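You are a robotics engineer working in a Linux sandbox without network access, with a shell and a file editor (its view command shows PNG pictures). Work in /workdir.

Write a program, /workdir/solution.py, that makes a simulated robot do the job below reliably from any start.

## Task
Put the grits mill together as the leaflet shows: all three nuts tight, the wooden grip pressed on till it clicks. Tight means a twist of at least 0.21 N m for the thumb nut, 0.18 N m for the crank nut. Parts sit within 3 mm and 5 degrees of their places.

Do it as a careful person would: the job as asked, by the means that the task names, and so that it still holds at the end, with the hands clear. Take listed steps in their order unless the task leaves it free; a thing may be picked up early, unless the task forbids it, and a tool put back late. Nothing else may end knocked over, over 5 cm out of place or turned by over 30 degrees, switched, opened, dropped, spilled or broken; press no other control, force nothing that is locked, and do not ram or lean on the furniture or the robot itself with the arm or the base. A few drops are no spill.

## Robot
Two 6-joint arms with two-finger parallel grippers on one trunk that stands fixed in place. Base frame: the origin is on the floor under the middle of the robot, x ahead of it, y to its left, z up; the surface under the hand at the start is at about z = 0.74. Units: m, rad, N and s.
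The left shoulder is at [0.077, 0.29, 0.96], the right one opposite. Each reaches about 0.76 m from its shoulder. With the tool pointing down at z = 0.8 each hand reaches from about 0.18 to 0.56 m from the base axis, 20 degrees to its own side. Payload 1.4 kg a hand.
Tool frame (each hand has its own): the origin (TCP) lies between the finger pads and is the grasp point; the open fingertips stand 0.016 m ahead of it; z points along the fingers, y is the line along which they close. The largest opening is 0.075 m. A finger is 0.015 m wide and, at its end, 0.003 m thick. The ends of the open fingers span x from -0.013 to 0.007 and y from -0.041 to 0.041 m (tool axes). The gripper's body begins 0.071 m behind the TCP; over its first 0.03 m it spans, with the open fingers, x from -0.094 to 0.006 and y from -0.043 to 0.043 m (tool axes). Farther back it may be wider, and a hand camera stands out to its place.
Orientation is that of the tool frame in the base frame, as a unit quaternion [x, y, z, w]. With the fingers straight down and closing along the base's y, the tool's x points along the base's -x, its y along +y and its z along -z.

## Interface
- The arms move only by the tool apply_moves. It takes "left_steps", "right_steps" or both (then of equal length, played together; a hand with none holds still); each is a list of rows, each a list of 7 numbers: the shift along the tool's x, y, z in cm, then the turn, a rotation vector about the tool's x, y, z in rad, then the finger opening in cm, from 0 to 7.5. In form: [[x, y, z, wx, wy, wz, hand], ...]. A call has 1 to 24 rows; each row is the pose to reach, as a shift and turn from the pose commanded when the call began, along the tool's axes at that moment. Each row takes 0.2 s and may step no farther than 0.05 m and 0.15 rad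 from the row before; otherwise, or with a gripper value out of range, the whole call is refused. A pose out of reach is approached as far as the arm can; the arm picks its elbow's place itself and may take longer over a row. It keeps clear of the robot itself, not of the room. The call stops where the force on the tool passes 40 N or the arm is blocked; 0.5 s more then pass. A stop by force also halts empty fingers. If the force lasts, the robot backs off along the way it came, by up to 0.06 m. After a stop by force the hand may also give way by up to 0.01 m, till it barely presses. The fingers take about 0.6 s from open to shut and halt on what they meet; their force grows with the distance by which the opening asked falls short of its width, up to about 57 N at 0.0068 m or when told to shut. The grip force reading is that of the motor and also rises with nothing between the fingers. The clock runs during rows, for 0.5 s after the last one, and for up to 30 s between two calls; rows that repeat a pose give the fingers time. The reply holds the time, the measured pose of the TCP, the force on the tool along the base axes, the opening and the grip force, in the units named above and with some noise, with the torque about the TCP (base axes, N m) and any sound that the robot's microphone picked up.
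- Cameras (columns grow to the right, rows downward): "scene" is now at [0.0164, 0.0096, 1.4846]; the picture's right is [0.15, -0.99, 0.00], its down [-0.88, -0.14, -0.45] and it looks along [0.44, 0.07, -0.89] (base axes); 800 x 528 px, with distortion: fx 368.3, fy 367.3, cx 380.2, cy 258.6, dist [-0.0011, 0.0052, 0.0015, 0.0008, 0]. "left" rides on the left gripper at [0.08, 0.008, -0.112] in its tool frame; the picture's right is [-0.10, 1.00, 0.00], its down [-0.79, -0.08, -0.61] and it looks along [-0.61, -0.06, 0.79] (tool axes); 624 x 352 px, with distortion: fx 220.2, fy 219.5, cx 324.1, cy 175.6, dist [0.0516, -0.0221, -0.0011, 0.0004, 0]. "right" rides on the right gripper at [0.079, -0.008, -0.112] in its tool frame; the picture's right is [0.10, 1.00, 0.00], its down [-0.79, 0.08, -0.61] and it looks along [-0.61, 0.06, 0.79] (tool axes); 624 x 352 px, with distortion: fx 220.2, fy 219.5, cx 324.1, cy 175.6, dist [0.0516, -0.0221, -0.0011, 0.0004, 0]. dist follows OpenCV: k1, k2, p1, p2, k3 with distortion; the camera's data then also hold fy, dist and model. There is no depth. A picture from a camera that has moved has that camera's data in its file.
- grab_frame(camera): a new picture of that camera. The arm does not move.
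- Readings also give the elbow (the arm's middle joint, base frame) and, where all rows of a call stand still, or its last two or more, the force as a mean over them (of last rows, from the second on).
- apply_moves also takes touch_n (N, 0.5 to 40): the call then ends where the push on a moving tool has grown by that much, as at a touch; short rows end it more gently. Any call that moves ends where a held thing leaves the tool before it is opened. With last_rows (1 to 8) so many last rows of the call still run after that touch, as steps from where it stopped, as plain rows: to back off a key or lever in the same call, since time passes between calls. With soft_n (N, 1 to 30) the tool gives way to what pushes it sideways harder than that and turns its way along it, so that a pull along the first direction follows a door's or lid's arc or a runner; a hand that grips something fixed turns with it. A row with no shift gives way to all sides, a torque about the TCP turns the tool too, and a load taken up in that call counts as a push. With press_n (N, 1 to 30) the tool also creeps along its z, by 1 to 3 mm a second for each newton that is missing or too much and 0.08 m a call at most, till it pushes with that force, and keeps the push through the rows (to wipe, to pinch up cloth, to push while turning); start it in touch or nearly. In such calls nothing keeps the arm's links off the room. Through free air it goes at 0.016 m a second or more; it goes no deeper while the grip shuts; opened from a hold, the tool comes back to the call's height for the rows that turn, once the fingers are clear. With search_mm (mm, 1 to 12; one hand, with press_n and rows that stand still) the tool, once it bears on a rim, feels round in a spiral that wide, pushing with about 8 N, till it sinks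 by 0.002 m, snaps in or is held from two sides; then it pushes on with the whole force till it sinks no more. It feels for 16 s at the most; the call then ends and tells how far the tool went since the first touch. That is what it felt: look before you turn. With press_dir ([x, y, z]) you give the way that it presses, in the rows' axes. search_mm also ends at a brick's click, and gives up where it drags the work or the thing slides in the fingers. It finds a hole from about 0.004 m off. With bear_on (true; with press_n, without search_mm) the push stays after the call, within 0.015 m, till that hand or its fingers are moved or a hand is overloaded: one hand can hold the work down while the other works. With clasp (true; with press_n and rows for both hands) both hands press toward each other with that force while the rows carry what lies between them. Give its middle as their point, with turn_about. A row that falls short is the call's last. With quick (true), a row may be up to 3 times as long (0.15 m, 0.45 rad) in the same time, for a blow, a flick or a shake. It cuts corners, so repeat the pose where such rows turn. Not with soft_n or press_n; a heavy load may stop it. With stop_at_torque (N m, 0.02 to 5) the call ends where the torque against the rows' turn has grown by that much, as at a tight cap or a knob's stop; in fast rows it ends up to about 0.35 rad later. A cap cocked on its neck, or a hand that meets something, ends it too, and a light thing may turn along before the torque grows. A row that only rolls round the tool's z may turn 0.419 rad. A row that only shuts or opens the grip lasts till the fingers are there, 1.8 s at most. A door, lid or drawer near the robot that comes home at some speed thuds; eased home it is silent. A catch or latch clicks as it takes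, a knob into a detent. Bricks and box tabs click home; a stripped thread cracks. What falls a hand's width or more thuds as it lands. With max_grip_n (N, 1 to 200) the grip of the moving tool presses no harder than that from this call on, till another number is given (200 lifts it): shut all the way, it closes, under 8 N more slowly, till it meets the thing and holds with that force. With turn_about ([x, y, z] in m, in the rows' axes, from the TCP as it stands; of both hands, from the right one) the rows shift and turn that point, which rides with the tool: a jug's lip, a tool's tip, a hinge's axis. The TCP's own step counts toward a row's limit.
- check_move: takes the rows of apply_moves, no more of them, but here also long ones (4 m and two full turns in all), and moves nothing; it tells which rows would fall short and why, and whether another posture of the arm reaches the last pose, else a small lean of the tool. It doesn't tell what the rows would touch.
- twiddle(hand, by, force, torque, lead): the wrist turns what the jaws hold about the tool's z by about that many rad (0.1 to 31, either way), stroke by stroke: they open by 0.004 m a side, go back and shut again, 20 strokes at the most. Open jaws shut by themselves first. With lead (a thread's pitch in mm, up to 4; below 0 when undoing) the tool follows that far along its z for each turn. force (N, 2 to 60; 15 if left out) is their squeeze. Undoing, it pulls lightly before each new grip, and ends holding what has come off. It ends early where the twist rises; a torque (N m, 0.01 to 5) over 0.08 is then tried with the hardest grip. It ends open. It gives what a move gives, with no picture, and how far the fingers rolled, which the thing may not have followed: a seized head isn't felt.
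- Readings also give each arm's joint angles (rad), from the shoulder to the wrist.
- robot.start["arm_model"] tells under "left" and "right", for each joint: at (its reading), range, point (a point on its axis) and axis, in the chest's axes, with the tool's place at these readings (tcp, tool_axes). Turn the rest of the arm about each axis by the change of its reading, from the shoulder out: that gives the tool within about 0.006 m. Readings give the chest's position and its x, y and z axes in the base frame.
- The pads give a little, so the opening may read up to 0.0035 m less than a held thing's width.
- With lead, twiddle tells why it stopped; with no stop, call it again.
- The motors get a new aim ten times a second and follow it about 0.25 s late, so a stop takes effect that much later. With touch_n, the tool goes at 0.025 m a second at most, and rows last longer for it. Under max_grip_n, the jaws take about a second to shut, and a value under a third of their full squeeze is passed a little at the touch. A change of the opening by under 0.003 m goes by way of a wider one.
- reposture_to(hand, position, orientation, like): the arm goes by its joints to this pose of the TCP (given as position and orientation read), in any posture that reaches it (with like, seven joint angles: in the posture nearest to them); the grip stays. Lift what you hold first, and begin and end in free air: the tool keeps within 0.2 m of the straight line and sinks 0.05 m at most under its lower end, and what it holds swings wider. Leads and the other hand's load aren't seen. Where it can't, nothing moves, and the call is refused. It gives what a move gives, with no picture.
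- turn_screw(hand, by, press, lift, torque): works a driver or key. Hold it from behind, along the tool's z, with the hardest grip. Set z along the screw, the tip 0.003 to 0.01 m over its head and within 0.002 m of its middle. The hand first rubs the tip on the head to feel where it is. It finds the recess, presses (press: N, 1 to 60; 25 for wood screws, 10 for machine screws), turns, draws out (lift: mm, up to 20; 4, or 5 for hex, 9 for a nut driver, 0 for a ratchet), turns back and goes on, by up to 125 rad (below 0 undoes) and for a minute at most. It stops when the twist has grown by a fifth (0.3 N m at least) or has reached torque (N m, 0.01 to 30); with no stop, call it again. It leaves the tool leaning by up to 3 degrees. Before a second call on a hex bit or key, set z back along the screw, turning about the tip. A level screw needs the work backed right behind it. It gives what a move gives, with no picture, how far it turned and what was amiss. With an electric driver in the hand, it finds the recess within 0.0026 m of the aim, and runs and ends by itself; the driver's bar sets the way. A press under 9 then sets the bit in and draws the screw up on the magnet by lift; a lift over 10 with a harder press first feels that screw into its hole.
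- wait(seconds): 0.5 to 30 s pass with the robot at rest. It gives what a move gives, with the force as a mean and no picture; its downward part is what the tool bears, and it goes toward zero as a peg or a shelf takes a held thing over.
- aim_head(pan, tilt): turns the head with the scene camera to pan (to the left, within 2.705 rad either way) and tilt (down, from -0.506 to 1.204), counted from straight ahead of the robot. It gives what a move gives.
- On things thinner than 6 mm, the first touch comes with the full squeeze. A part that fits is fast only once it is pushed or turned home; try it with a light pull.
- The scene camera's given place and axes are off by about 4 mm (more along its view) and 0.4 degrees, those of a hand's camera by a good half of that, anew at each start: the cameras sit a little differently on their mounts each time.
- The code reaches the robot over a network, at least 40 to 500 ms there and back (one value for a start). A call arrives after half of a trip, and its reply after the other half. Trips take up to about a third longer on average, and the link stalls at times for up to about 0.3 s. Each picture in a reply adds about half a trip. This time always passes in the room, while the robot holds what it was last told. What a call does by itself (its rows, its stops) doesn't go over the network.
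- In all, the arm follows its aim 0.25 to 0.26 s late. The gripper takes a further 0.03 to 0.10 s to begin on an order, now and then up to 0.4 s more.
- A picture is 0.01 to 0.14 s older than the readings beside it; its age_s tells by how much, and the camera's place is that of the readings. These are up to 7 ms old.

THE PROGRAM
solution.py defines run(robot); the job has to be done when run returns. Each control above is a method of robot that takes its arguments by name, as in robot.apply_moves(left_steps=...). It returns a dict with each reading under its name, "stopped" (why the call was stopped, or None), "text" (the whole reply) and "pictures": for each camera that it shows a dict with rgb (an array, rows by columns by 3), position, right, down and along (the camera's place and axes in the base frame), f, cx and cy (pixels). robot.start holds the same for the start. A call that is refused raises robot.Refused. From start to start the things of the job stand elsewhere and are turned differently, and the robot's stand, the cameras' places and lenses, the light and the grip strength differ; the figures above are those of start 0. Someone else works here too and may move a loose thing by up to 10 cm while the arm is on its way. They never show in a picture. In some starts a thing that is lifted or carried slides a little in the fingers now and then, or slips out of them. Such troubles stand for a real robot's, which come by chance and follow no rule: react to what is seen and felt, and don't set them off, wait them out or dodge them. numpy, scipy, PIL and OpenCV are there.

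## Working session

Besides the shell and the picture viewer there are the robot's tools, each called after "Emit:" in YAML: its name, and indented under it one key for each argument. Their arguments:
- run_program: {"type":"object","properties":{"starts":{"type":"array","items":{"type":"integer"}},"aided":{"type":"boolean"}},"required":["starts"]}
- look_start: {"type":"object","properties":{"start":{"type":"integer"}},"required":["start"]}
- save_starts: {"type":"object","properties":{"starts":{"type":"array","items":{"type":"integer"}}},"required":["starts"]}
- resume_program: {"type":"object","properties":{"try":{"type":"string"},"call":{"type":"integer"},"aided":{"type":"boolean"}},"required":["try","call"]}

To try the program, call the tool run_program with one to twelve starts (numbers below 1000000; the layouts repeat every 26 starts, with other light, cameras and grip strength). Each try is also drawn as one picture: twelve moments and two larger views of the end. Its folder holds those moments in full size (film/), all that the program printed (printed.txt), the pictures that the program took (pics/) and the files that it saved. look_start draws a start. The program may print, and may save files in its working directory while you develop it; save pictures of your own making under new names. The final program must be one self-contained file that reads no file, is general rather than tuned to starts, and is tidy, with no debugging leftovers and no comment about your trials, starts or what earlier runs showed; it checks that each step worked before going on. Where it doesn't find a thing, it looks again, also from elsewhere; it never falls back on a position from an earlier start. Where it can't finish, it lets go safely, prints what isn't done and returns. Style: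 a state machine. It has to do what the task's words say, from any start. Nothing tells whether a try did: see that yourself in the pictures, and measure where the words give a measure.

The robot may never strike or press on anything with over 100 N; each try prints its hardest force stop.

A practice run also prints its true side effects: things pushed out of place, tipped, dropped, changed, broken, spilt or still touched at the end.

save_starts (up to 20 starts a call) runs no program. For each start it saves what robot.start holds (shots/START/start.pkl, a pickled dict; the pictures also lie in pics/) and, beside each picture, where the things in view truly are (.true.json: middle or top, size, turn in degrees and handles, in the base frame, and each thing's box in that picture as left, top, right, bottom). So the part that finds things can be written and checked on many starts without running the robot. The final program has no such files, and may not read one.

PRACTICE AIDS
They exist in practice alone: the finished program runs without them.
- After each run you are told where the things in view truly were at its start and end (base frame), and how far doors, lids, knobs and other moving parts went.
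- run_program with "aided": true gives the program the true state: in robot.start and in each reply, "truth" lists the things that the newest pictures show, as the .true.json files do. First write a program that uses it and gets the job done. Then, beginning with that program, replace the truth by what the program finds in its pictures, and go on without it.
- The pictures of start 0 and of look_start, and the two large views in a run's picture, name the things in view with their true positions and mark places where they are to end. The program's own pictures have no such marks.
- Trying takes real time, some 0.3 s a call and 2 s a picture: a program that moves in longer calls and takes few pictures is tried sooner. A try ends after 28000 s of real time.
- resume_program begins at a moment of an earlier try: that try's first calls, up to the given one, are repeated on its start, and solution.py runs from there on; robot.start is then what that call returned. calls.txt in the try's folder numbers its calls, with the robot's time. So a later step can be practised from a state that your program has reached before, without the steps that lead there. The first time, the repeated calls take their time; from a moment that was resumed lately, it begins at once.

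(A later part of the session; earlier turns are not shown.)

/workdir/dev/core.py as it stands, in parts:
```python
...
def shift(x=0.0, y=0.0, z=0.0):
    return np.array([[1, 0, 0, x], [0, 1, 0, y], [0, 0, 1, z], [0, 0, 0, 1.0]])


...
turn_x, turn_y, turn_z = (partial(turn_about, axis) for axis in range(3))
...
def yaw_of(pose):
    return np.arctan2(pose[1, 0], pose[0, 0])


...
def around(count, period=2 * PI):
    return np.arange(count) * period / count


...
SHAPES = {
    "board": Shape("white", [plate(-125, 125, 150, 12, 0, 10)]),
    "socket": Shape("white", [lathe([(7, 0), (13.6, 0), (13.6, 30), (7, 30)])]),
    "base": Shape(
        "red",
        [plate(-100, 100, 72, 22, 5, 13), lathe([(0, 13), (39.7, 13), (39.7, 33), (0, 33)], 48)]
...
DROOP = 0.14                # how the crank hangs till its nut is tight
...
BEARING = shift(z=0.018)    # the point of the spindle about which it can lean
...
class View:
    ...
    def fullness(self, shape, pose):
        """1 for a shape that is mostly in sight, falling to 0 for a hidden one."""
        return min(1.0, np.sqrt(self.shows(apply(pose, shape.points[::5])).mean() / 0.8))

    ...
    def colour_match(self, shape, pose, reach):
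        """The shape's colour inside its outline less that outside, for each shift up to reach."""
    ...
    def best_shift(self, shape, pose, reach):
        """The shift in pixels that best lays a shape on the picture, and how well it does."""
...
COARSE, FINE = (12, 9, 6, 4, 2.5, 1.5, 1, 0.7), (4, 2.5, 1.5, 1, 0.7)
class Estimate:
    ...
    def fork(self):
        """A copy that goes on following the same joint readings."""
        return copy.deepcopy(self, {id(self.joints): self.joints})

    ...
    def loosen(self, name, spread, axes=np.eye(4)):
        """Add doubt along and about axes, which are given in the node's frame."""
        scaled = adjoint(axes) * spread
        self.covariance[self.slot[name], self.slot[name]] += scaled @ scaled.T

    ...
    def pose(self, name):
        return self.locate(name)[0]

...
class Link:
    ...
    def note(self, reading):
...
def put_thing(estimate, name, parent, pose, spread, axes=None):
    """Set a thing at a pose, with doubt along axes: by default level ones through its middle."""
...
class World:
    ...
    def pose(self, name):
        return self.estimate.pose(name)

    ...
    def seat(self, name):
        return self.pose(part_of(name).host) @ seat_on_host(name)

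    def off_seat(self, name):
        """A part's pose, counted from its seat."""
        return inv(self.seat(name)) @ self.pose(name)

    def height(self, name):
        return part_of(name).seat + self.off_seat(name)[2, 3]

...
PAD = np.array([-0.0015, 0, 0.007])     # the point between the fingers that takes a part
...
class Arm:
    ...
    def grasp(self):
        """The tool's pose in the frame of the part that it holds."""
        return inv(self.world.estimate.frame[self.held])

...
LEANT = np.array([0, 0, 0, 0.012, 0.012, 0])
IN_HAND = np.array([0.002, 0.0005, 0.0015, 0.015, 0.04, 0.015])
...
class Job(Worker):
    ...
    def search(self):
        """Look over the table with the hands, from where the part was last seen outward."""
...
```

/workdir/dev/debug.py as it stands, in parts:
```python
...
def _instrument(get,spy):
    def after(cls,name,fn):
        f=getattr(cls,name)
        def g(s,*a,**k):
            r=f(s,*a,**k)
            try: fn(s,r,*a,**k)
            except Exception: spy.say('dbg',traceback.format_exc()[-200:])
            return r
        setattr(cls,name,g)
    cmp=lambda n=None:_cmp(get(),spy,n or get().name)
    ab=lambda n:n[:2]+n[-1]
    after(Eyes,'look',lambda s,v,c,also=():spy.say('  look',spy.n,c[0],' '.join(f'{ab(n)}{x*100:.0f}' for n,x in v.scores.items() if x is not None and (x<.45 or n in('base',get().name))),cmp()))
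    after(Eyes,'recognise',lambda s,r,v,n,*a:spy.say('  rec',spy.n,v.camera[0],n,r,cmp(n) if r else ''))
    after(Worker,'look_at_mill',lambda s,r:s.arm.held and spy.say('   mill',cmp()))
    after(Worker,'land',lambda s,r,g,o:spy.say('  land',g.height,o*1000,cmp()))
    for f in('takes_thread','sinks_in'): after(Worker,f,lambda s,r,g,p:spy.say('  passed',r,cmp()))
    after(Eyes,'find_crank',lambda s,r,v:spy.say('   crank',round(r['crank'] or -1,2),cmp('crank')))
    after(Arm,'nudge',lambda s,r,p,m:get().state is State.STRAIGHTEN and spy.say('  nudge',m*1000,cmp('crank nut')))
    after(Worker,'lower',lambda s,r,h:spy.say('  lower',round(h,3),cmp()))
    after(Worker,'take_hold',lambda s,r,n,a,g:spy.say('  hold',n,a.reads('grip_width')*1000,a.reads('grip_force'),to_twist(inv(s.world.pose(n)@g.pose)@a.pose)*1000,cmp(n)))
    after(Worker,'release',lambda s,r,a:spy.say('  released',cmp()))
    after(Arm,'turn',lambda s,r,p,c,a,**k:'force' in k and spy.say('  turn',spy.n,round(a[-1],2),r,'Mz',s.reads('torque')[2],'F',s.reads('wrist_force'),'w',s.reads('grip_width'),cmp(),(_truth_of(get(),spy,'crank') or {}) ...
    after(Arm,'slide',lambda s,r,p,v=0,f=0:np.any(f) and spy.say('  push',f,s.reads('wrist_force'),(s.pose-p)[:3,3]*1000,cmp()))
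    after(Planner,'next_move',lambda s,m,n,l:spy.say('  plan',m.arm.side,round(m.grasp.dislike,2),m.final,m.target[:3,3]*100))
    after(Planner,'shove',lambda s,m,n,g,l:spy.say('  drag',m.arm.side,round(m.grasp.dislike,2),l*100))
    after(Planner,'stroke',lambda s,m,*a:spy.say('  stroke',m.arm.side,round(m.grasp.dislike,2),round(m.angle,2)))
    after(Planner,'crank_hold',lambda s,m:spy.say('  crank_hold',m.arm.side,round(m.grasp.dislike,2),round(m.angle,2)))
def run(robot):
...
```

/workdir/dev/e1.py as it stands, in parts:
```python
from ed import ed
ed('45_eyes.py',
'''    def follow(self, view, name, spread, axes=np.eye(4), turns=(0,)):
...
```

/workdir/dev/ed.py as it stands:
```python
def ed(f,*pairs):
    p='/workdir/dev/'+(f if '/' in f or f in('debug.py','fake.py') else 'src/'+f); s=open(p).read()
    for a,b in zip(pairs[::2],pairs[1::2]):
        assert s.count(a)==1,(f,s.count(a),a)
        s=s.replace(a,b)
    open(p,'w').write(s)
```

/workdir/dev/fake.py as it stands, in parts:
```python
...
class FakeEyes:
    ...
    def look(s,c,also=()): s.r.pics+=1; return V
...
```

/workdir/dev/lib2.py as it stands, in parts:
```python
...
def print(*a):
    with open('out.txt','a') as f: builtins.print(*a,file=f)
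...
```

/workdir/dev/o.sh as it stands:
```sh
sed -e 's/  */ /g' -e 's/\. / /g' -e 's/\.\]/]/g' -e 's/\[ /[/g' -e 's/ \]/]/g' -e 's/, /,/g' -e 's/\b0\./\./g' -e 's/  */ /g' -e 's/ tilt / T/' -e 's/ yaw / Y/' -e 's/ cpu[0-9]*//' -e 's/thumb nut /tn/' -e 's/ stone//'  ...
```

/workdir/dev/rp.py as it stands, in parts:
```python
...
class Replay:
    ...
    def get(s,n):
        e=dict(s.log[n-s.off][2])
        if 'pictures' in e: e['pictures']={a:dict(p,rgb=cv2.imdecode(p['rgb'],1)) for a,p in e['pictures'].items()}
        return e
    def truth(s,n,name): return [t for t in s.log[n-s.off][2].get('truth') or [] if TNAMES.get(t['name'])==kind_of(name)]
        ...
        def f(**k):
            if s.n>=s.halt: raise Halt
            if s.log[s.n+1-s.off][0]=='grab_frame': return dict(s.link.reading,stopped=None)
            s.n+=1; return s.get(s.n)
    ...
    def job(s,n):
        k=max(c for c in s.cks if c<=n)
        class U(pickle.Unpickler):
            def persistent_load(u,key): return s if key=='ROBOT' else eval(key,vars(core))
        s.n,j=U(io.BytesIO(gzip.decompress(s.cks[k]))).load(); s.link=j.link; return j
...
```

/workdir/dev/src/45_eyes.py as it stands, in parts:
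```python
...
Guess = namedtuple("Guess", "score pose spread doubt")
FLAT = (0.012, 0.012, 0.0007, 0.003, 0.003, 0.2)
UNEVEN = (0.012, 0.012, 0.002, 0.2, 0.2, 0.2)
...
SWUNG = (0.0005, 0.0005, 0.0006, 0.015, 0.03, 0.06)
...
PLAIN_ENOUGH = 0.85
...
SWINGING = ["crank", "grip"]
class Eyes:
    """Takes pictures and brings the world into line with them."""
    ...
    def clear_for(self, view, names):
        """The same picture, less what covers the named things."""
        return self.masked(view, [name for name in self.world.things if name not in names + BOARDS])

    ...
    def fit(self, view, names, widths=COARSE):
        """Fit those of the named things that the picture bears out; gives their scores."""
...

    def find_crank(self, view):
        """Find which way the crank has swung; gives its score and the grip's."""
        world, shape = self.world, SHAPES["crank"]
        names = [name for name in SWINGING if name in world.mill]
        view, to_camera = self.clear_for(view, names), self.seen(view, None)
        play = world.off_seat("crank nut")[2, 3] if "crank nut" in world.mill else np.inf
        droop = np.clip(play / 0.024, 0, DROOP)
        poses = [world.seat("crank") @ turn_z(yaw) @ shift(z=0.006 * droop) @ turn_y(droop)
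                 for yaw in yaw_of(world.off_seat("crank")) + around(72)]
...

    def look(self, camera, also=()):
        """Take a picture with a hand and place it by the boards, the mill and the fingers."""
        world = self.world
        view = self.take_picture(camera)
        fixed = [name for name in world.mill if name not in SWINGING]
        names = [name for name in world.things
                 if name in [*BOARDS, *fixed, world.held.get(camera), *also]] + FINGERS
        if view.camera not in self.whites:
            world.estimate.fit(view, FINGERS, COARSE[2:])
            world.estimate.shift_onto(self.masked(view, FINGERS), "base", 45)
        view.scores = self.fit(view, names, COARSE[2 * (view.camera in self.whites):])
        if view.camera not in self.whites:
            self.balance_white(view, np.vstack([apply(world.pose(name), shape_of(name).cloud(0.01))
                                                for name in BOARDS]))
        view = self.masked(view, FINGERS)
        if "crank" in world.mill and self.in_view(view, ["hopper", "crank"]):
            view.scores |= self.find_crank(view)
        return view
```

Emit:
run_program:
  starts: [156,159,170,173,178,180,181,166,163,177,179,172]
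  aided: true

```text
start 156: the program ran to its end; ended at 2172 s after 870 calls; force stops 0; side effects: none; picture: runs/023_start156/film.png
truly, at the start (base frame, m): grits mill base middle [0.347, 0.074, 0.789], turned -34.0 degrees; meal pan middle [0.474, 0.516, 0.761], turned 105.0 degrees; bed stone middle [0.318, 0.49, 0.767], turned 29.0 degrees; mill spindle middle [0.474, 0.313, 0.821], turned -89.0 degrees; runner stone middle [0.277, 0.324, 0.769], turned -77.0 degrees; stone case middle [0.483, -0.205, 0.779], turned -90.0 degrees; hopper middle [0.361, -0.27, 0.777], turned 152.0 degrees; mill crank middle [0.246, -0.216, 0.764], turned -89.0 degrees; thumb nut middle [0.344, -0.382, 0.747], turned 30.0 degrees; thumb nut middle [0.57, -0.164, 0.747], turned -134.0 degrees; crank nut middle [0.212, -0.122, 0.748], turned 1.0 degrees; crank grip middle [0.271, -0.326, 0.77], turned 6.0 degrees; white board middle [0.395, -0.205, 0.745], turned -90.0 degrees; white board middle [0.403, 0.392, 0.76], turned -89.0 degrees; leaflet middle [0.734, 0.133, 0.873], turned -82.0 degrees
truly, at the end (base frame, m): grits mill base middle [0.302, 0.036, 0.789], turned 0.0 degrees; meal pan middle [0.302, 0.035, 0.765], turned 79.0 degrees; mill spindle middle [0.302, 0.035, 0.832], turned -148.0 degrees; runner stone middle [0.302, 0.036, 0.813], turned 148.0 degrees; stone case middle [0.301, 0.036, 0.809], turned 0.0 degrees; hopper middle [0.301, 0.037, 0.853], turned -112.0 degrees; mill crank middle [0.266, 0.016, 0.899], turned -153.0 degrees; thumb nut middle [0.224, 0.035, 0.835], turned 147.0 degrees; thumb nut middle [0.38, 0.036, 0.835], turned -87.0 degrees; crank nut middle [0.302, 0.034, 0.904], turned -34.0 degrees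; crank grip middle [0.227, -0.004, 0.915], turned 79.0 degrees; white board middle [0.403, 0.392, 0.76], turned -89.0 degrees; white board middle [0.395, -0.205, 0.745], turned -90.0 degrees
t2171 grip: it does not click | grip: it does not click | grip: the right arm stopped: stopped in row 14 (right hand): the held  | grip: it is nowhere to be seen | grip: the fingers do not have it | grip: it is nowhere to be seen | debug stop

start 159: the program ran to its end; ended at 1820 s after 781 calls; force stops 0; side effects: mill spindle is still touched; mill crank is still touched; picture: runs/023_start159/film.png
truly, at the start (base frame, m): grits mill base middle [0.527, 0.118, 0.789], turned 75.0 degrees; meal pan middle [0.52, 0.533, 0.761], turned -117.0 degrees; bed stone middle [0.273, 0.533, 0.765], turned 64.0 degrees; mill spindle middle [0.482, 0.335, 0.821], turned -96.0 degrees; runner stone middle [0.306, 0.321, 0.769], turned -60.0 degrees; stone case middle [0.591, -0.211, 0.779], turned -11.0 degrees; hopper middle [0.283, 0.056, 0.767], turned 22.0 degrees; mill crank middle [0.391, -0.251, 0.764], turned 98.0 degrees; thumb nut middle [0.266, -0.315, 0.747], turned 84.0 degrees; thumb nut middle [0.441, -0.063, 0.747], turned -11.0 degrees; crank nut middle [0.532, -0.082, 0.758], turned 175.0 degrees; crank grip middle [0.381, -0.348, 0.76], turned -117.0 degrees; white board middle [0.445, -0.205, 0.745], turned -90.0 degrees; white board middle [0.421, 0.421, 0.76], turned -96.0 degrees
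truly, at the end (base frame, m): grits mill base middle [0.383, 0.083, 0.789], turned 77.0 degrees; meal pan middle [0.383, 0.083, 0.765], turned 112.0 degrees; bed stone middle [0.383, 0.083, 0.791], turned -40.0 degrees; mill spindle middle [0.383, 0.083, 0.832], turned -138.0 degrees; runner stone middle [0.383, 0.082, 0.813], turned -141.0 degrees; stone case middle [0.383, 0.083, 0.809], turned 77.0 degrees; hopper middle [0.384, 0.084, 0.853], turned 36.0 degrees; mill crank middle [0.353, 0.055, 0.895], turned -138.0 degrees; thumb nut middle [0.4, 0.159, 0.835], turned 62.0 degrees; thumb nut middle [0.366, 0.007, 0.835], turned -40.0 degrees; crank nut middle [0.395, 0.091, 0.853], turned 122.0 degrees; white board middle [0.445, -0.205, 0.745], turned -90.0 degrees; white board middle [0.421, 0.421, 0.76], turned -96.0 degrees; leaflet middle [0.791, 0.103, 0.873], turned -80.0 degrees
t1820 base: the left arm stopped: stopped in row 8 (left hand): the held thi | thumb nut 1: the right arm stopped: stopped in row 17 (right hand): th | crank nut: the fingers do not have it | crank nut: the fingers do not have it | crank nut: the fingers do not have it | crank nut: the fingers do not have it | crank nut: the fingers do not have it | crank nut: the fingers do not have it | debug stop

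start 170: the program ran to its end; ended at 2217 s after 897 calls; force stops 0; side effects: none; picture: runs/023_start170/film.png
truly, at the start (base frame, m): grits mill base middle [0.394, 0.074, 0.789], turned -177.0 degrees; meal pan middle [0.608, 0.074, 0.751], turned 76.0 degrees; bed stone middle [0.684, 0.339, 0.763], turned 166.0 degrees; mill spindle middle [0.576, 0.264, 0.821], turned -88.0 degrees; runner stone middle [0.478, 0.306, 0.769], turned -60.0 degrees; stone case middle [0.574, -0.377, 0.779], turned 64.0 degrees; hopper middle [0.531, -0.197, 0.777], turned -44.0 degrees; mill crank middle [0.383, -0.277, 0.764], turned -169.0 degrees; thumb nut middle [0.405, -0.105, 0.747], turned 93.0 degrees; thumb nut middle [0.302, -0.086, 0.747], turned 32.0 degrees; crank nut middle [0.384, -0.409, 0.748], turned -121.0 degrees; crank grip middle [0.442, -0.435, 0.76], turned 40.0 degrees; white board middle [0.503, 0.341, 0.76], turned -88.0 degrees; white board middle [0.495, -0.255, 0.745], turned -90.0 degrees
truly, at the end (base frame, m): grits mill base middle [0.394, 0.074, 0.789], turned -177.0 degrees; meal pan middle [0.394, 0.074, 0.765], turned 51.0 degrees; mill spindle middle [0.393, 0.074, 0.832], turned -149.0 degrees; runner stone middle [0.394, 0.074, 0.813], turned -89.0 degrees; stone case middle [0.393, 0.074, 0.809], turned -177.0 degrees; hopper middle [0.394, 0.075, 0.853], turned 7.0 degrees; mill crank middle [0.358, 0.053, 0.899], turned -149.0 degrees; thumb nut middle [0.472, 0.078, 0.835], turned 73.0 degrees; thumb nut middle [0.316, 0.07, 0.835], turned 73.0 degrees; crank nut middle [0.393, 0.074, 0.904], turned -62.0 degrees; crank grip middle [0.32, 0.03, 0.915], turned 149.0 degrees
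t2217 crank: the fingers do not have it | crank: it sits oddly in the fingers | grip: the right arm stopped: stopped in row 7 (right hand): the held t | The mill is together.

start 173: the program ran to its end; ended at 1440 s after 713 calls; force stops 0; side effects: none; picture: runs/023_start173/film.png
truly, at the start (base frame, m): grits mill base middle [0.372, 0.159, 0.789], turned -29.0 degrees; meal pan middle [0.484, 0.505, 0.761], turned 106.0 degrees; bed stone middle [0.324, 0.571, 0.763], turned 90.0 degrees; runner stone middle [0.3, 0.374, 0.769], turned 12.0 degrees; stone case middle [0.565, -0.179, 0.779], turned 88.0 degrees; hopper middle [0.573, 0.028, 0.767], turned 57.0 degrees; mill crank middle [0.261, -0.297, 0.754], turned -111.0 degrees; thumb nut middle [0.418, -0.098, 0.757], turned -12.0 degrees; thumb nut middle [0.466, -0.297, 0.747], turned -124.0 degrees; crank nut middle [0.337, -0.278, 0.758], turned -75.0 degrees; crank grip middle [0.413, -0.262, 0.77], turned -153.0 degrees; white board middle [0.419, 0.421, 0.76], turned -89.0 degrees; white board middle [0.445, -0.155, 0.745], turned -90.0 degrees
truly, at the end (base frame, m): grits mill base middle [0.354, 0.1, 0.789], turned -29.0 degrees; meal pan middle [0.354, 0.1, 0.765], turned 49.0 degrees; mill spindle middle [0.353, 0.1, 0.832], turned -149.0 degrees; runner stone middle [0.353, 0.1, 0.813], turned -89.0 degrees; stone case middle [0.355, 0.101, 0.809], turned 151.0 degrees; hopper middle [0.355, 0.1, 0.853], turned 74.0 degrees; mill crank middle [0.317, 0.078, 0.899], turned -147.0 degrees; thumb nut middle [0.286, 0.138, 0.835], turned 21.0 degrees; thumb nut middle [0.422, 0.062, 0.835], turned -161.0 degrees; crank nut middle [0.352, 0.1, 0.904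], turned -50.0 degrees; crank grip middle [0.28, 0.055, 0.914], turned -105.0 degrees; white board middle [0.419, 0.421, 0.76], turned -89.0 degrees
t1440 thumb nut 2: the fingers met something | The mill is together.

start 178: the program ran to its end; ended at 1836 s after 865 calls; force stops 0; side effects: mill spindle is still touched; mill crank is still touched; picture: runs/023_start178/film.png
truly, at the start (base frame, m): grits mill base middle [0.477, 0.106, 0.789], turned -58.0 degrees; meal pan middle [0.462, 0.532, 0.761], turned 107.0 degrees; bed stone middle [0.25, 0.442, 0.767], turned 20.0 degrees; mill spindle middle [0.457, 0.344, 0.821], turned -89.0 degrees; runner stone middle [0.279, 0.2, 0.759], turned -173.0 degrees; stone case middle [0.513, -0.123, 0.779], turned 11.0 degrees; hopper middle [0.277, 0.022, 0.767], turned -56.0 degrees; mill crank middle [0.383, -0.218, 0.764], turned 4.0 degrees; thumb nut middle [0.255, -0.136, 0.747], turned 47.0 degrees; thumb nut middle [0.396, -0.347, 0.747], turned -57.0 degrees; crank nut middle [0.224, -0.27, 0.748], turned 21.0 degrees; crank grip middle [0.311, -0.122, 0.77], turned -103.0 degrees; white board middle [0.416, -0.204, 0.745], turned -96.0 degrees; white board middle [0.385, 0.423, 0.76], turned -89.0 degrees
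truly, at the end (base frame, m): grits mill base middle [0.389, 0.075, 0.789], turned -57.0 degrees; meal pan middle [0.39, 0.075, 0.765], turned 39.0 degrees; mill spindle middle [0.39, 0.077, 0.832], turned -10.0 degrees; runner stone middle [0.39, 0.077, 0.813], turned 49.0 degrees; stone case middle [0.389, 0.076, 0.809], turned 124.0 degrees; hopper middle [0.389, 0.075, 0.853], turned -38.0 degrees; mill crank middle [0.349, 0.086, 0.894], turned 170.0 degrees; thumb nut middle [0.432, 0.01, 0.835], turned -149.0 degrees; thumb nut middle [0.346, 0.14, 0.835], turned 76.0 degrees; crank nut middle [0.392, 0.064, 0.852], turned 16.0 degrees; crank grip middle [0.311, -0.122, 0.77], turned -103.0 degrees; white board middle [0.416, -0.204, 0.745], turned -96.0 degrees; white board middle [0.385, 0.423, 0.76], turned -89.0 degrees; leaflet middle [0.766, 0.058, 0.873], turned -90.0 degrees
t1836 runner stone: the runner stone is not where it was | thumb nut 2: the fingers met something | crank nut: the fingers do not have it | crank nut: the fingers do not have it | crank nut: the fingers do not have it | crank nut: the fingers do not have it | crank nut: the fingers do not have it | crank nut: the fingers do not have it | debug stop

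start 180: the program ran to its end; ended at 1870 s after 910 calls; force stops 0; side effects: none; picture: runs/023_start180/film.png
truly, at the start (base frame, m): grits mill base middle [0.344, 0.179, 0.789], turned 147.0 degrees; meal pan middle [0.459, 0.626, 0.759], turned -3.0 degrees; bed stone middle [0.264, 0.525, 0.767], turned 14.0 degrees; mill spindle middle [0.514, 0.416, 0.821], turned -76.0 degrees; runner stone middle [0.281, 0.372, 0.766], turned 0.0 degrees; stone case middle [0.528, -0.253, 0.777], turned -177.0 degrees; hopper middle [0.462, -0.007, 0.767], turned -31.0 degrees; mill crank middle [0.274, -0.322, 0.754], turned 155.0 degrees; thumb nut middle [0.575, -0.028, 0.747], turned -13.0 degrees; thumb nut middle [0.367, -0.315, 0.747], turned -145.0 degrees; crank nut middle [0.282, -0.051, 0.758], turned -16.0 degrees; crank grip middle [0.405, -0.115, 0.77], turned 128.0 degrees; white board middle [0.427, 0.477, 0.76], turned -76.0 degrees; white board middle [0.395, -0.155, 0.745], turned -90.0 degrees
truly, at the end (base frame, m): grits mill base middle [0.332, 0.115, 0.789], turned 145.0 degrees; meal pan middle [0.332, 0.114, 0.765], turned -66.0 degrees; mill spindle middle [0.361, -0.026, 0.755], turned -64.0 degrees; runner stone middle [0.331, 0.115, 0.813], turned -150.0 degrees; stone case middle [0.331, 0.116, 0.809], turned -35.0 degrees; hopper middle [0.439, -0.07, 0.781], turned -24.0 degrees; mill crank middle [0.317, -0.092, 0.763], turned -65.0 degrees; thumb nut middle [0.396, 0.07, 0.835], turned 13.0 degrees; thumb nut middle [0.268, 0.159, 0.835], turned -76.0 degrees; crank nut middle [0.296, -0.057, 0.764], turned 112.0 degrees; crank grip middle [0.32, -0.138, 0.763], turned 128.0 degrees; white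 board middle [0.427, 0.477, 0.76], turned -76.0 degrees
t1870 grip: it does not click | grip: the crank is not where it was | grip: the right arm stopped: stopped in row 17 (right hand): the held  | grip: the crank is not where it was | grip: the crank is not where it was | grip: the crank is not where it was | grip: the crank is not where it was | Not done: grip

start 181: the program ran to its end; ended at 1669 s after 820 calls; force stops 0; side effects: none; picture: runs/023_start181/film.png
truly, at the start (base frame, m): grits mill base middle [0.519, 0.044, 0.789], turned 94.0 degrees; meal pan middle [0.527, 0.358, 0.761], turned -175.0 degrees; bed stone middle [0.339, 0.441, 0.767], turned -116.0 degrees; mill spindle middle [0.491, 0.255, 0.821], turned -93.0 degrees; runner stone middle [0.274, 0.247, 0.769], turned -55.0 degrees; stone case middle [0.529, -0.285, 0.779], turned -103.0 degrees; hopper middle [0.296, 0.042, 0.767], turned -136.0 degrees; mill crank middle [0.334, -0.306, 0.764], turned -150.0 degrees; thumb nut middle [0.26, -0.071, 0.747], turned 18.0 degrees; thumb nut middle [0.583, -0.094, 0.747], turned -89.0 degrees; crank nut middle [0.385, -0.092, 0.748], turned 34.0 degrees; crank grip middle [0.274, -0.127, 0.76], turned -70.0 degrees; white board middle [0.425, 0.339, 0.76], turned -93.0 degrees; white board middle [0.445, -0.255, 0.745], turned -90.0 degrees
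truly, at the end (base frame, m): grits mill base middle [0.389, 0.072, 0.789], turned 96.0 degrees; meal pan middle [0.389, 0.072, 0.765], turned 115.0 degrees; mill spindle middle [0.389, 0.072, 0.832], turned -154.0 degrees; runner stone middle [0.389, 0.072, 0.813], turned -94.0 degrees; stone case middle [0.389, 0.072, 0.809], turned -83.0 degrees; hopper middle [0.39, 0.072, 0.853], turned -148.0 degrees; mill crank middle [0.352, 0.053, 0.899], turned -152.0 degrees; thumb nut middle [0.397, -0.006, 0.835], turned 65.0 degrees; thumb nut middle [0.381, 0.149, 0.835], turned -65.0 degrees; crank nut middle [0.388, 0.072, 0.904], turned -11.0 degrees; crank grip middle [0.313, 0.032, 0.914], turned -56.0 degrees; white board middle [0.425, 0.339, 0.76], turned -93.0 degrees; white board middle [0.445, -0.255, 0.745], turned -90.0 degrees
t1669 grip: the grip is not where it was | The mill is together.

start 166: the program ran to its end; ended at 1718 s after 820 calls; force stops 0; side effects: none; picture: runs/023_start166/film.png
truly, at the start (base frame, m): grits mill base middle [0.38, 0.108, 0.789], turned 139.0 degrees; meal pan middle [0.597, 0.451, 0.76], turned -10.0 degrees; bed stone middle [0.378, 0.607, 0.762], turned -45.0 degrees; mill spindle middle [0.482, 0.336, 0.821], turned -102.0 degrees; runner stone middle [0.388, 0.468, 0.769], turned -104.0 degrees; stone case middle [0.496, -0.238, 0.779], turned -79.0 degrees; hopper middle [0.32, -0.389, 0.767], turned -14.0 degrees; mill crank middle [0.3, -0.175, 0.764], turned -93.0 degrees; thumb nut middle [0.334, -0.049, 0.747], turned -165.0 degrees; thumb nut middle [0.234, -0.163, 0.749], turned 36.0 degrees; crank nut middle [0.213, 0.031, 0.748], turned -23.0 degrees; crank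 grip middle [0.343, -0.202, 0.77], turned -167.0 degrees; white board middle [0.395, -0.205, 0.745], turned -90.0 degrees; white board middle [0.431, 0.429, 0.76], turned -102.0 degrees
truly, at the end (base frame, m): grits mill base middle [0.359, 0.093, 0.789], turned 141.0 degrees; meal pan middle [0.36, 0.093, 0.765], turned -4.0 degrees; mill spindle middle [0.36, 0.093, 0.832], turned -154.0 degrees; runner stone middle [0.359, 0.093, 0.813], turned -154.0 degrees; stone case middle [0.359, 0.093, 0.809], turned -39.0 degrees; hopper middle [0.359, 0.093, 0.853], turned 83.0 degrees; mill crank middle [0.395, 0.071, 0.899], turned -32.0 degrees; thumb nut middle [0.299, 0.142, 0.835], turned -166.0 degrees; thumb nut middle [0.42, 0.045, 0.835], turned -39.0 degrees; crank nut middle [0.36, 0.093, 0.904], turned 166.0 degrees; crank grip middle [0.432, 0.048, 0.914], turned -157.0 degrees; white board middle [0.431, 0.429, 0.76], turned -102.0 degrees; white board middle [0.395, -0.205, 0.745], turned -90.0 degrees
t1718 crank nut: the right arm stopped: out of reach | crank nut: the fingers met something | The mill is together.

start 163: the program ran to its end; ended at 1575 s after 752 calls; force stops 0; side effects: none; picture: runs/023_start163/film.png
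truly, at the start (base frame, m): grits mill base middle [0.537, 0.069, 0.789], turned -29.0 degrees; meal pan middle [0.612, 0.434, 0.761], turned 23.0 degrees; bed stone middle [0.334, 0.483, 0.765], turned -115.0 degrees; mill spindle middle [0.544, 0.301, 0.821], turned -97.0 degrees; runner stone middle [0.321, 0.318, 0.769], turned -123.0 degrees; stone case middle [0.612, -0.256, 0.777], turned -17.0 degrees; hopper middle [0.317, -0.233, 0.777], turned 72.0 degrees; mill crank middle [0.38, -0.381, 0.754], turned 70.0 degrees; thumb nut middle [0.359, -0.137, 0.757], turned 16.0 degrees; thumb nut middle [0.263, -0.075, 0.747], turned -34.0 degrees; crank nut middle [0.384, 0.049, 0.748], turned 4.0 degrees; crank grip middle [0.296, -0.379, 0.76], turned -62.0 degrees; white board middle [0.445, -0.205, 0.745], turned -90.0 degrees; white board middle [0.484, 0.389, 0.76], turned -97.0 degrees
truly, at the end (base frame, m): grits mill base middle [0.381, 0.066, 0.789], turned -27.0 degrees; meal pan middle [0.381, 0.066, 0.765], turned -48.0 degrees; mill spindle middle [0.38, 0.066, 0.832], turned -153.0 degrees; runner stone middle [0.381, 0.066, 0.813], turned 147.0 degrees; stone case middle [0.382, 0.065, 0.809], turned -27.0 degrees; hopper middle [0.381, 0.065, 0.853], turned 74.0 degrees; mill crank middle [0.344, 0.046, 0.899], turned -152.0 degrees; thumb nut middle [0.451, 0.03, 0.835], turned 19.0 degrees; thumb nut middle [0.312, 0.102, 0.835], turned 12.0 degrees; crank nut middle [0.38, 0.066, 0.904], turned -11.0 degrees; crank grip middle [0.305, 0.026, 0.914], turned 42.0 degrees; white board middle [0.484, 0.389, 0.76], turned -97.0 degrees
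t1574 The mill is together.

start 177: the program ran to its end; ended at 1447 s after 676 calls; force stops 0; side effects: mill crank is still touched; picture: runs/023_start177/film.png
truly, at the start (base frame, m): grits mill base middle [0.385, 0.001, 0.789], turned -180.0 degrees; meal pan middle [0.513, 0.375, 0.761], turned -27.0 degrees; bed stone middle [0.233, 0.377, 0.767], turned -43.0 degrees; mill spindle middle [0.459, 0.221, 0.821], turned -86.0 degrees; runner stone middle [0.229, 0.232, 0.768], turned -59.0 degrees; stone case middle [0.376, -0.232, 0.779], turned -8.0 degrees; hopper middle [0.552, -0.025, 0.767], turned -170.0 degrees; mill crank middle [0.388, -0.454, 0.757], turned -7.0 degrees; thumb nut middle [0.223, -0.319, 0.747], turned -4.0 degrees; thumb nut middle [0.573, -0.116, 0.747], turned 130.0 degrees; crank nut middle [0.229, -0.117, 0.748], turned 82.0 degrees; crank grip middle [0.554, -0.174, 0.76], turned 149.0 degrees; white board middle [0.383, 0.295, 0.76], turned -86.0 degrees; white board middle [0.411, -0.309, 0.745], turned -92.0 degrees
truly, at the end (base frame, m): grits mill base middle [0.359, 0.025, 0.789], turned 179.0 degrees; meal pan middle [0.359, 0.025, 0.765], turned -69.0 degrees; bed stone middle [0.359, 0.025, 0.791], turned -124.0 degrees; mill spindle middle [0.36, 0.026, 0.832], turned 76.0 degrees; runner stone middle [0.359, 0.026, 0.813], turned 79.0 degrees; stone case middle [0.359, 0.026, 0.809], turned -1.0 degrees; hopper middle [0.359, 0.027, 0.853], turned -138.0 degrees; mill crank middle [0.35, -0.014, 0.896], turned -105.0 degrees; thumb nut middle [0.281, 0.027, 0.835], turned 83.0 degrees; thumb nut middle [0.437, 0.024, 0.835], turned 175.0 degrees; crank nut middle [0.36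, 0.026, 0.906], turned -73.0 degrees; crank grip middle [0.554, -0.174, 0.76], turned 149.0 degrees; white board middle [0.411, -0.309, 0.745], turned -92.0 degrees; white board middle [0.383, 0.295, 0.76], turned -86.0 degrees; leaflet middle [0.772, 0.013, 0.873], turned -97.0 degrees
t1446 thumb nut 2: the right arm stopped: out of reach | crank nut: the fingers met something | crank nut: reposture_to was refused: it found no way there; nothing mo | crank nut: reposture_to was refused: it found no way there; nothing mo | crank nut: reposture_to was refused: it found no way there; nothing mo | crank nut: reposture_to was refused: it found no way there; nothing mo | crank nut: reposture_to was refused: it found no way there; nothing mo | crank nut: reposture_to was refused: it found no way there; nothing mo | debug stop

start 179: the program ran to its end; ended at 1698 s after 721 calls; force stops 0; side effects: none; picture: runs/023_start179/film.png
truly, at the start (base frame, m): grits mill base middle [0.448, 0.137, 0.789], turned -155.0 degrees; meal pan middle [0.482, 0.556, 0.761], turned 74.0 degrees; bed stone middle [0.308, 0.545, 0.765], turned 81.0 degrees; mill spindle middle [0.507, 0.357, 0.821], turned -81.0 degrees; runner stone middle [0.342, 0.387, 0.769], turned 70.0 degrees; stone case middle [0.583, -0.278, 0.779], turned -67.0 degrees; hopper middle [0.448, -0.092, 0.777], turned 152.0 degrees; mill crank middle [0.341, -0.356, 0.754], turned -172.0 degrees; thumb nut middle [0.271, -0.265, 0.747], turned 17.0 degrees; thumb nut middle [0.629, -0.143, 0.747], turned 114.0 degrees; crank nut middle [0.555, -0.063, 0.748], turned 114.0 degrees; crank grip middle [0.354, -0.256, 0.77], turned 13.0 degrees; white board middle [0.425, 0.425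, 0.76], turned -81.0 degrees; white board middle [0.445, -0.205, 0.745], turned -90.0 degrees
truly, at the end (base frame, m): grits mill base middle [0.381, 0.081, 0.789], turned -153.0 degrees; meal pan middle [0.381, 0.081, 0.765], turned 42.0 degrees; mill spindle middle [0.38, 0.081, 0.832], turned -160.0 degrees; runner stone middle [0.381, 0.081, 0.813], turned 20.0 degrees; stone case middle [0.381, 0.081, 0.809], turned 26.0 degrees; hopper middle [0.381, 0.081, 0.853], turned -165.0 degrees; mill crank middle [0.341, 0.066, 0.898], turned -158.0 degrees; thumb nut middle [0.312, 0.046, 0.835], turned -20.0 degrees; thumb nut middle [0.451, 0.116, 0.835], turned 157.0 degrees; crank nut middle [0.379, 0.081, 0.904], turned 74.0 degrees; crank grip middle [0.3, 0.05, 0.914], turned 65.0 degrees; white board middle [0.425, 0.425, 0.76], turned -81.0 degrees
t1698 The mill is together.

start 172: the program ran to its end; ended at 2307 s after 881 calls; force stops 0; side effects: none; picture: runs/023_start172/film.png
truly, at the start (base frame, m): grits mill base middle [0.494, -0.062, 0.789], turned 57.0 degrees; meal pan middle [0.488, 0.349, 0.761], turned 21.0 degrees; bed stone middle [0.313, 0.383, 0.767], turned 74.0 degrees; mill spindle middle [0.45, 0.173, 0.821], turned -97.0 degrees; runner stone middle [0.232, 0.043, 0.759], turned 57.0 degrees; stone case middle [0.507, -0.448, 0.779], turned 57.0 degrees; hopper middle [0.29, -0.154, 0.767], turned 45.0 degrees; mill crank middle [0.251, -0.364, 0.764], turned 129.0 degrees; thumb nut middle [0.372, -0.495, 0.747], turned 42.0 degrees; thumb nut middle [0.293, -0.502, 0.747], turned -157.0 degrees; crank nut middle [0.199, -0.466, 0.748], turned 7.0 degrees; crank grip middle [0.368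, -0.349, 0.77], turned -47.0 degrees; white board middle [0.395, -0.355, 0.745], turned -90.0 degrees; white board middle [0.39, 0.261, 0.76], turned -97.0 degrees
truly, at the end (base frame, m): grits mill base middle [0.384, -0.065, 0.789], turned 55.0 degrees; meal pan middle [0.384, -0.065, 0.765], turned -93.0 degrees; bed stone middle [0.384, -0.064, 0.791], turned -2.0 degrees; mill spindle middle [0.384, -0.065, 0.832], turned -117.0 degrees; runner stone middle [0.384, -0.065, 0.813], turned 119.0 degrees; stone case middle [0.385, -0.064, 0.809], turned 55.0 degrees; hopper middle [0.385, -0.064, 0.853], turned 41.0 degrees; mill crank middle [0.407, -0.101, 0.895], turned -57.0 degrees; thumb nut middle [0.339, -0.128, 0.835], turned 179.0 degrees; thumb nut middle [0.429, -0.001, 0.835], turned -90.0 degrees; crank nut middle [0.345, 0.193, 0.758], turned 59.0 degrees; crank grip middle [0.368, -0.349, 0.77], turned -47.0 degrees; white board middle [0.39, 0.261, 0.76], turned -97.0 degrees; white board middle [0.395, -0.355, 0.745], turned -90.0 degrees
t2306 crank nut: the left arm stopped: stopped in row 7 (left hand): the hel | debug stop
```

```bash
cd /workdir/dev; for s in 159 178; do echo $s; ./o.sh 023_start$s 130 | sed -n '/INSERT crank nut/,/RECOVER/p' | grep -v '^ crank \|^ mill\|stroke\|crank_h' | head -18; done; for s in 156 170 173 180 181 166 163 177 179; do echo $s; ./o.sh 023_start$s 130 | sed -n '/INSERT crank nut/,/CHECK/p' | grep '^ land\|^ mill\|released' | tail -n +3| cut -d' ' -f2-9; done
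```

```text
159
#573 t1314 INSERT crank nut
 look 575 r crt88 bae64 est[4.4 5 192.1] true[4 5 192] T2/6 Y77/-138
 lower .168 est[-2.2 1.7 168.1] true[-1.6 2.7 167] T0/5 Y77/-138
 look 578 r crt73 bae62 est[-1 2.1 167.1] true[-.4 1.9 167] T0/5 Y77/-138
 land .163 [0 0] est[-.1 -.3 162.9] true[1 .2 163] T0/4 Y77/-138
 look 584 r crt70 bae62 est[1.5 -.3 163.6] true[1.2 -.7 163] T2/6 Y77/-138
#585 t1338 LET_GO crank nut
 released est[.5 .8 162.6] true[12.4 -13.6 107] T0/119 Y37/76
#588 t1343 CHECK crank nut
 look 589 r bae81 crt27 est[-.3 1.3 162.6] true[12.4 -13.6 107] T1/119 Y37/76
 look 595 l bae74 crt34 est[-.3 1.3 162.6] true[12.4 -13.6 107] T1/119 Y37/76
 look 597 l crt52 bae70 bee13 est[-.6 2.4 162.2] true[12.4 -13.6 107] T1/119 Y37/76
#597 t1365 HOLD_CRANK crank nut
 look 603 r crt6 est[-.6 2.7 162.2] true[12.4 -13.6 107] T1/119 Y37/76
 hold crank 7.2 56.4 [-.8 -.3 .1 2.7 2.6 -2.1] est[-36.2 23.3 141.4] true[-36.2 23.5 141] T8/8 Y-134/-135
#606 t1391 SCREW crank nut
 look 610 l crt48 bae78 est[-.8 2.7 160.7] true[12.4 -13.6 107] T2/119 Y37/76
>>> crank nut: the fingers do not have it
178
#654 t1371 INSERT crank nut
 look 656 l bae78 crt77 est[-1.6 -2.1 185.4] true[-1.6 -2.5 185] T1/1 Y1/128
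 lower .168 est[0 -1.5 167.8] true[-.8 -3.1 167] T1/1 Y1/128
 look 659 l bae77 crt72 est[-.2 -1.6 168.2] true[-.8 -3.1 167] T2/1 Y2/128
 land .163 [0 0] est[-1.8 -2.5 163.9] true[-2.4 -5.6 163] T2/1 Y1/128
 look 665 l bae79 crt72 est[-2.5 -3.5 164.3] true[-3.3 -5 163] T1/1 Y1/128
 look 667 l bae79 crt74 est[-2.6 -2.9 164.5] true[-2.7 -4.2 163] T1/2 Y1/128
#668 t1397 LET_GO crank nut
 released est[-1.8 -1.8 163.9] true[-13.6 2.9 106] T1/90 Y-39/18
#671 t1401 CHECK crank nut
 look 672 l bae59 crt56 est[.4 -3.5 158.9] true[-13.6 2.9 106] T1/90 Y-39/18
#672 t1401 HOLD_CRANK crank nut
 look 674 l bae65 bee38 crt44 est[.3 -4 158.5] true[-13.6 2.9 106] T2/90 Y-39/18
 hold crank 11.2 56.7 [.7 .3 .3 2.7 .4 1.1] est[15.2 -41.1 140.7] true[14.6 -41.7 141] T8/9 Y55/55
 released est[.3 -4 158.5] true[-12.5 4.6 106] T2/90 Y-39/18
 look 683 l bae72 crt39 spe37 bee30 est[1.6 -3.7 158.1] true[-12.5 4.6 106] T2/90 Y-39/18
#683 t1426 HOLD_CRANK crank nut
 look 689 r bae70 crt8 est[1.5 -2.6 158.1] true[-12.5 4.6 106] T1/90 Y-39/18
156
land .163 [0 0] est[-1.4 .9 162.3] true[-1.1
mill est[.8 1.3 163.2] true[1.1 1.9 162] T1/1
released est[-.1 1.2 162.3] true[1.1 1.9 162] T0/1
170
land .163 [0 0] est[-2.6 .4 161.9] true[-2.1
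mill est[-2.8 -1.8 162.3] true[-3.2 -2.8 162] T1/2
released est[-2.3 -.8 161.2] true[-3 -.8 162] T1/1
173
land .163 [0 0] est[-.3 -.8 162.7] true[-.4
mill est[-.5 .6 162.9] true[0 0 162] T1/0
released est[0 -.4 164.3] true[0 0 162] T0/0
180
land .163 [0 0] est[-1.7 1.7 162.8] true[-.6
mill est[.8 .8 163] true[.8 .6 162] T1/1
released est[-.1 .4 162.9] true[1.6 1.1 162] T0/1
181
land .163 [0 0] est[-.3 3 163.4] true[-.8
mill est[.3 3.6 163.5] true[.3 3 162] T0/1
released est[0 2.5 163] true[-.7 3.1 162] T1/1
166
land .163 [0 0] est[-4.1 .6 161.6] true[-3
mill est[1.7 2.1 165.5] true[-1.6 -1.3 162] T1/0
mill est[1.4 2.9 165.8] true[-2.2 -.5 162] T2/1
mill est[.8 3.4 166.1] true[-2.8 .3 162] T2/1
released est[-3 2 165.4] true[-3.4 1.1 162] T2/1
163
land .163 [0 0] est[.9 .5 162.9] true[.9
mill est[2.9 .7 163.1] true[2.2 0 162] T2/1
released est[1.6 .1 163] true[3.1 .5 162] T1/1
177
land .163 [0 0] est[2.7 -1.3 162.6] true[2
mill est[3.2 -2.1 162.7] true[2 -1 162] T1/1
released est[2.1 -2.1 162.5] true[3 1.1 162] T1/1
179
land .163 [0 0] est[-.7 1 162.6] true[-.9
mill est[-2.6 -1 163.1] true[-1.8 -1.3 162] T1/1
released est[-2.2 .1 162.8] true[-1.3 -.4 162] T1/1
```

```bash
cd /workdir/dev; for s in 156 180; do echo $s; ./o.sh 023_start$s 130 | sed -n '/INSERT grip/,$p' | grep -v '^ mill\|stroke\|crank_h' | awk '/^ look/{next} {print} /RECOVER/{c++} c==1&&/^ crank /{exit}' | head -28; done; for s in 170 173 181 166 163 179; do ./o.sh 023_start$s 130 | sed -n '/INSERT grip/,/LET_GO/p' | grep '^ passed\|heard\|^ push' | sed 's/ est.*true/ /; s/ Y.*//; s/\] \[[^]]*\] /] /; s/(0,0,//; s/heard: //' | tr '\n' ' '; echo; done
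```

```text
156
#670 t1601 INSERT grip
 crank .73 est[10.7 40.2 145.4] true[10.9 41.1 145] T1/1 Y-141/-141
 lower .179 est[22.1 83.1 173.5] true[23.4 79.7 169.5] T1/5 Y53/120
 crank .72 est[10.5 40.5 145.4] true[10.9 41.1 145] T1/2 Y-141/-141
 land .174 [0 0] est[23.2 84.9 170.3] true[25.9 81.4 167.5] T1/6 Y53/121
 passed True est[24.9 86.2 166.5] true[26.2 82.8 162.5] T2/5 Y53/120
#682 t1627 PRESS grip
 push (0,0,-4) [-.9 -.5 7.4] [-4 -3.1 6.3] est[25.1 87.4 158.6] true[25.6 83.6 155.5] T1/5 Y53/120
 push (0,0,-8) [-2.4 -1.1 12] [-3.8 -3.6 3.3] est[24.6 87.7 155.5] true[26.4 84.2 153.5] T1/5 Y53/120
 push (0,0,-12) [-2.7 -2.8 13.6] [-3.3 -4.7 1.5] est[23.6 88.4 153.7] true[26.4 84.2 152.5] T1/5 Y53/120
 push (0,0,-16) [-1.7 -2.4 16.9] [-4.8 -5.1 -.1] est[24.6 89.6 152.2] true[25.9 85 150.5] T0/3 Y53/120
 push (0,0,-22) [-3 -1.4 19.2] [-3.6 -6.6 -1] est[22.7 90.3 151.2] true[25.3 85.8 149.5] T1/1 Y53/120
>>> grip: it does not click
#688 t1639 RECOVER grip
 ! 689 heard: snap
#689 t1641 INSERT grip
 crank -1 est[11.3 41.1 145.2] true[12.3 40.8 167] T2/0 Y-141/-140
180
#767 t1520 INSERT grip
 crank .66 est[17.2 39.9 144.9] true[17.1 40.1 144] T2/2 Y-147/-147
 lower .179 est[35 80.9 175.3] true[33.7 77.3 170.5] T2/6 Y62/160
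 crank .69 est[17.3 40.2 145] true[17.1 40.1 144] T2/2 Y-147/-147
 land .174 [0 0] est[35.3 82.5 166.3] true[35.4 78.5 162.5] T1/8 Y62/161
 passed True est[35.3 82.5 166.3] true[35.4 78.5 162.5] T1/8 Y62/161
#776 t1536 PRESS grip
 push (0,0,-4) [-1.2 -.2 10.8] [-2.6 -2 8.5] est[35.4 84 159.6] true[35.6 79.9 156.5] T2/7 Y62/161
 push (0,0,-8) [-2.6 -1.7 12] [-2.6 -2.1 6.4] est[35.3 84.1 157.6] true[35.6 79.9 154.5] T2/6 Y62/161
 push (0,0,-12) [-2.6 .1 16] [-2.7 -2.3 4.1] est[35.3 84.4 155.3] true[36.4 80.5 152.5] T2/6 Y62/161
 push (0,0,-16) [-4.3 -4.3 17.5] [-3.4 -2 2.6] est[36 84.7 153.7] true[36.4 80.5 151.5] T1/5 Y62/161
 push (0,0,-22) [-2 .1 20.5] [-3.8 -2.7 1.4] est[35.9 85.4 152.5] true[37.3 81 150.5] T1/3 Y62/161
>>> grip: it does not click
#782 t1547 RECOVER grip
 ! 783 heard: snap
#783 t1549 INSERT grip
 crank -1 est[17.9 39.8 145] true[18 37 163] T2/1 Y-147/-149
 passed False [-75.6 -47.1 170.5] T1/4  passed False [-77.6 -47 170.5] T1/4  passed False [-75.6 -47.1 169.5] T3/3  passed False [-77.4 -44 169.5] T4/2  passed True [-79.3 -41.9 167.5] T3/4  push -4) [0 .3 4.1] [-79.3 -41.9 151.5] T3/3  ! 850 snap  push -8) [.3 .5 2.9] [-79.3 -41.9 150.5] T3/3 
 passed True [38 75.9 164.5] T1/3  push -4) [-1 -.6 5.9] [39.2 77.8 152.5] T1/2  push -8) [.5 0 5.9] [39.6 79.1 151.5] T1/2  push -12) [-3.7 -2.9 11.6] [39.6 79.1 150.5] T1/2  ! 683 snap  push -16) [-1.1 .4 12.7] [39.1 80 150.5] T1/1 
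 passed True [-38 78.4 165.5] T3/4  ! 792 snap  push -4) [-1.4 -.2 4.2] [-38 78.4 152.5] T2/3 
 passed True [-87.8 -17.1 167.5] T3/5  ! 751 snap  push -4) [1.9 1.8 5.7] [-86.9 -15 151.5] T3/4 
 passed True [46.8 73.3 167.5] T1/2  push -4) [-1.2 .4 5.2] [47.7 73.7 151.5] T1/2  ! 697 snap  push -8) [-.7 .7 6.3] [47.3 74.6 150.5] T1/2 
 passed True [-88.5 4.7 164.5] T3/2  ! 691 snap 
```

```bash
cd /workdir/dev; python - <<'P'
s=open('src/45_eyes.py').read()
a=s.index('    def find_crank('); b=s.index('    def look(self')
s=s[:a]+'''    def crank_pose(self, swing=0.0, lift=0.0):
        """How the crank would hang on the spindle, swung on by an angle and lifted with it."""
        world = self.world
        play = world.off_seat("crank nut")[2, 3] if "crank nut" in world.mill else np.inf
        droop = np.clip(play / 0.024, 0, DROOP)
        return (world.seat("crank") @ turn_z(yaw_of(world.off_seat("crank")) + swing)
                @ shift(z=0.006 * droop + lift) @ turn_y(droop))

    def try_crank(self, view, names, pose):
        trial, shape = self.world.estimate.fork(), SHAPES["crank"]
        put_thing(trial, "crank", "spindle", pose, SWUNG, pose)
        trial.fit(view, names, COARSE[2:])
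        scores, seen = self.scores(trial, view, names), self.seen(view, None) @ trial.pose("crank")
        score = 1.3 * (scores["crank"] or 0) + 0.7 * view.colour_match(shape, seen, 0)[0, 0]
        return Trial(score * view.fullness(shape, seen), trial, scores)

    def find_crank(self, view, lift):
        """Find how the crank has swung, and whether it is lifted; gives its and the grip's scores."""
        shape, names = SHAPES["crank"], [name for name in SWINGING if name in self.world.mill]
        view, to_camera = self.clear_for(view, names), self.seen(view, None)

        def merit(pose):
            seen = to_camera @ pose
            return view.best_shift(shape, seen, 4)[1] * view.fullness(shape, seen)

        in_sight = view.fullness(shape, to_camera @ self.crank_pose())
        trials = [self.try_crank(view, names, self.crank_pose(0, rise)) for rise in {0, lift}]
        if max(trial.score for trial in trials) < 1.25 * max(in_sight, 0.6):
            for rise in {0, lift}:
                swung = sorted((self.crank_pose(swing, rise) for swing in around(72)[1:]), key=merit)
                others = [self.try_crank(view, names, pose) for pose in swung[-3:]]
                trials += [trial for trial in others if trial.score > PLAIN_ENOUGH]
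        best = max(trials, key=lambda trial: trial.score)
        if best.score < 0.85 * PLAIN_ENOUGH * max(in_sight, 0.5):
            return dict.fromkeys(names, 0.0 if in_sight > 0.6 else None)
        self.world.estimate = best.estimate
        return best.scores

'''+s[b:]
open('src/45_eyes.py','w').write(s)
from ed import ed
ed('45_eyes.py','def look(self, camera, also=()):','def look(self, camera, also=(), lift=0.0):','self.find_crank(view)','self.find_crank(view, lift)',
'FLAT = (','Trial = namedtuple("Trial", "score estimate scores")\nFLAT = (')
ed('debug.py',"'find_crank',lambda s,r,v:","'find_crank',lambda s,r,v,l:")
ed('fake.py','also=()','also=(),lift=0')
P
./build.sh; cat > t_l.py <<'P'
from rp import *
import glob,re
core.print=lambda *a:None
def one(run):
    txt=open(f'/workdir/runs/{run}/out.txt').read(); m=re.search(r'#(\d+) \S+ \S+ INSERT crank nut(.*?)\n#',txt,re.S)
    if not m: return ''
    r=Replay(run); j=r.job(int(m[1])); w=j.world; out=[]; T=[]; f=Eyes.try_crank
    def g(s,*a): T.append(f(s,*a)); return T[-1]
    Eyes.try_crank=g
    for n in list(map(int,re.findall(r'look (\d+)',m[2])))[:6]:
        r.n=n-1; j.link.note(r.get(max(i for i in range(n) if r.log[i][0]!='grab_frame'))); a=j.arm
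        w.estimate.loosen(a.held,0.3*IN_HAND,a.grasp@shift(*PAD)); w.estimate.loosen('spindle',LEANT,BEARING)
        t=r.truth(n,'crank'); true=t[0]['centre'][2]-.8945 if t else 0; lift=true if true>.003 else .009; T.clear()
        v=j.eyes.look(a.side,lift=lift)
        if w.height('crank nut')>.178 or not T: continue
        up=lambda t:(inv(t.estimate.pose('spindle'))@t.estimate.pose('crank'))[2,3]-.126>lift/2+.0008
        s0,s1=[max([t.score for t in T if up(t)==k],default=0) for k in (0,1)]
        out.append(f"{true*1000:.0f}:{s0*100:.0f}/{s1*100:.0f}"+('!' if (s1>s0)!=(true>.003) else ''))
    Eyes.try_crank=f
    return run[9:]+' '+' '.join(out)
if __name__=='__main__':
    from multiprocessing import Pool
    cv2.setNumThreads(1)
    print(' | '.join(x for x in Pool(2).imap(one,[p.split('/')[-1] for q in sys.argv[1:] for p in sorted(glob.glob(f'/workdir/runs/{q}*'))]) if x))
P
OMP_NUM_THREADS=1 python t_l.py 020 023
```

```text
136 -0:94/71 7:85/88 7:82/82! 6:86/87 | 137 -0:169/101 6:70/173 8:74/175 5:0/172 10:78/175 | 138 -0:85/56 | 139 1:145/93 7:132/56! 9:117/133 7:114/123 5:105/108 | 141 4:158/0! 6:157/166 6:163/170 7:72/171 9:74/171 | 143 -0:82/65 8:74/79 9:75/78 6:73/73! | 146 1:109/76 8:91/102 5:87/88 6:77/82 4:77/77 | 148 4:102/87! 8:86/93 7:81/86 7:75/80 5:83/80! | 149 4:93/89! 9:85/96 4:91/96 6:91/94 7:24/100 | 151 1:162/100 1:162/101 5:161/163 7:155/161 5:160/162 | 153 1:129/62 6:127/69! 7:107/113 4:100/99! 6:99/97! | 156 1:165/105 1:168/100 | 159 1:120/80 1:124/86 | 163 1:164/111 1:166/101 | 166 -0:101/76 1:103/76 1:105/78 1:105/75 | 170 4:81/77! -0:72/47 | 173 5:110/93! 1:126/92 | 177 1:150/58 2:153/57 | 178 1:157/104 1:155/98 1:154/70 | 179 4:149/0! 1:150/67 | 180 5:167/157! 2:164/103 | 181 1:163/96 1:164/90
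```

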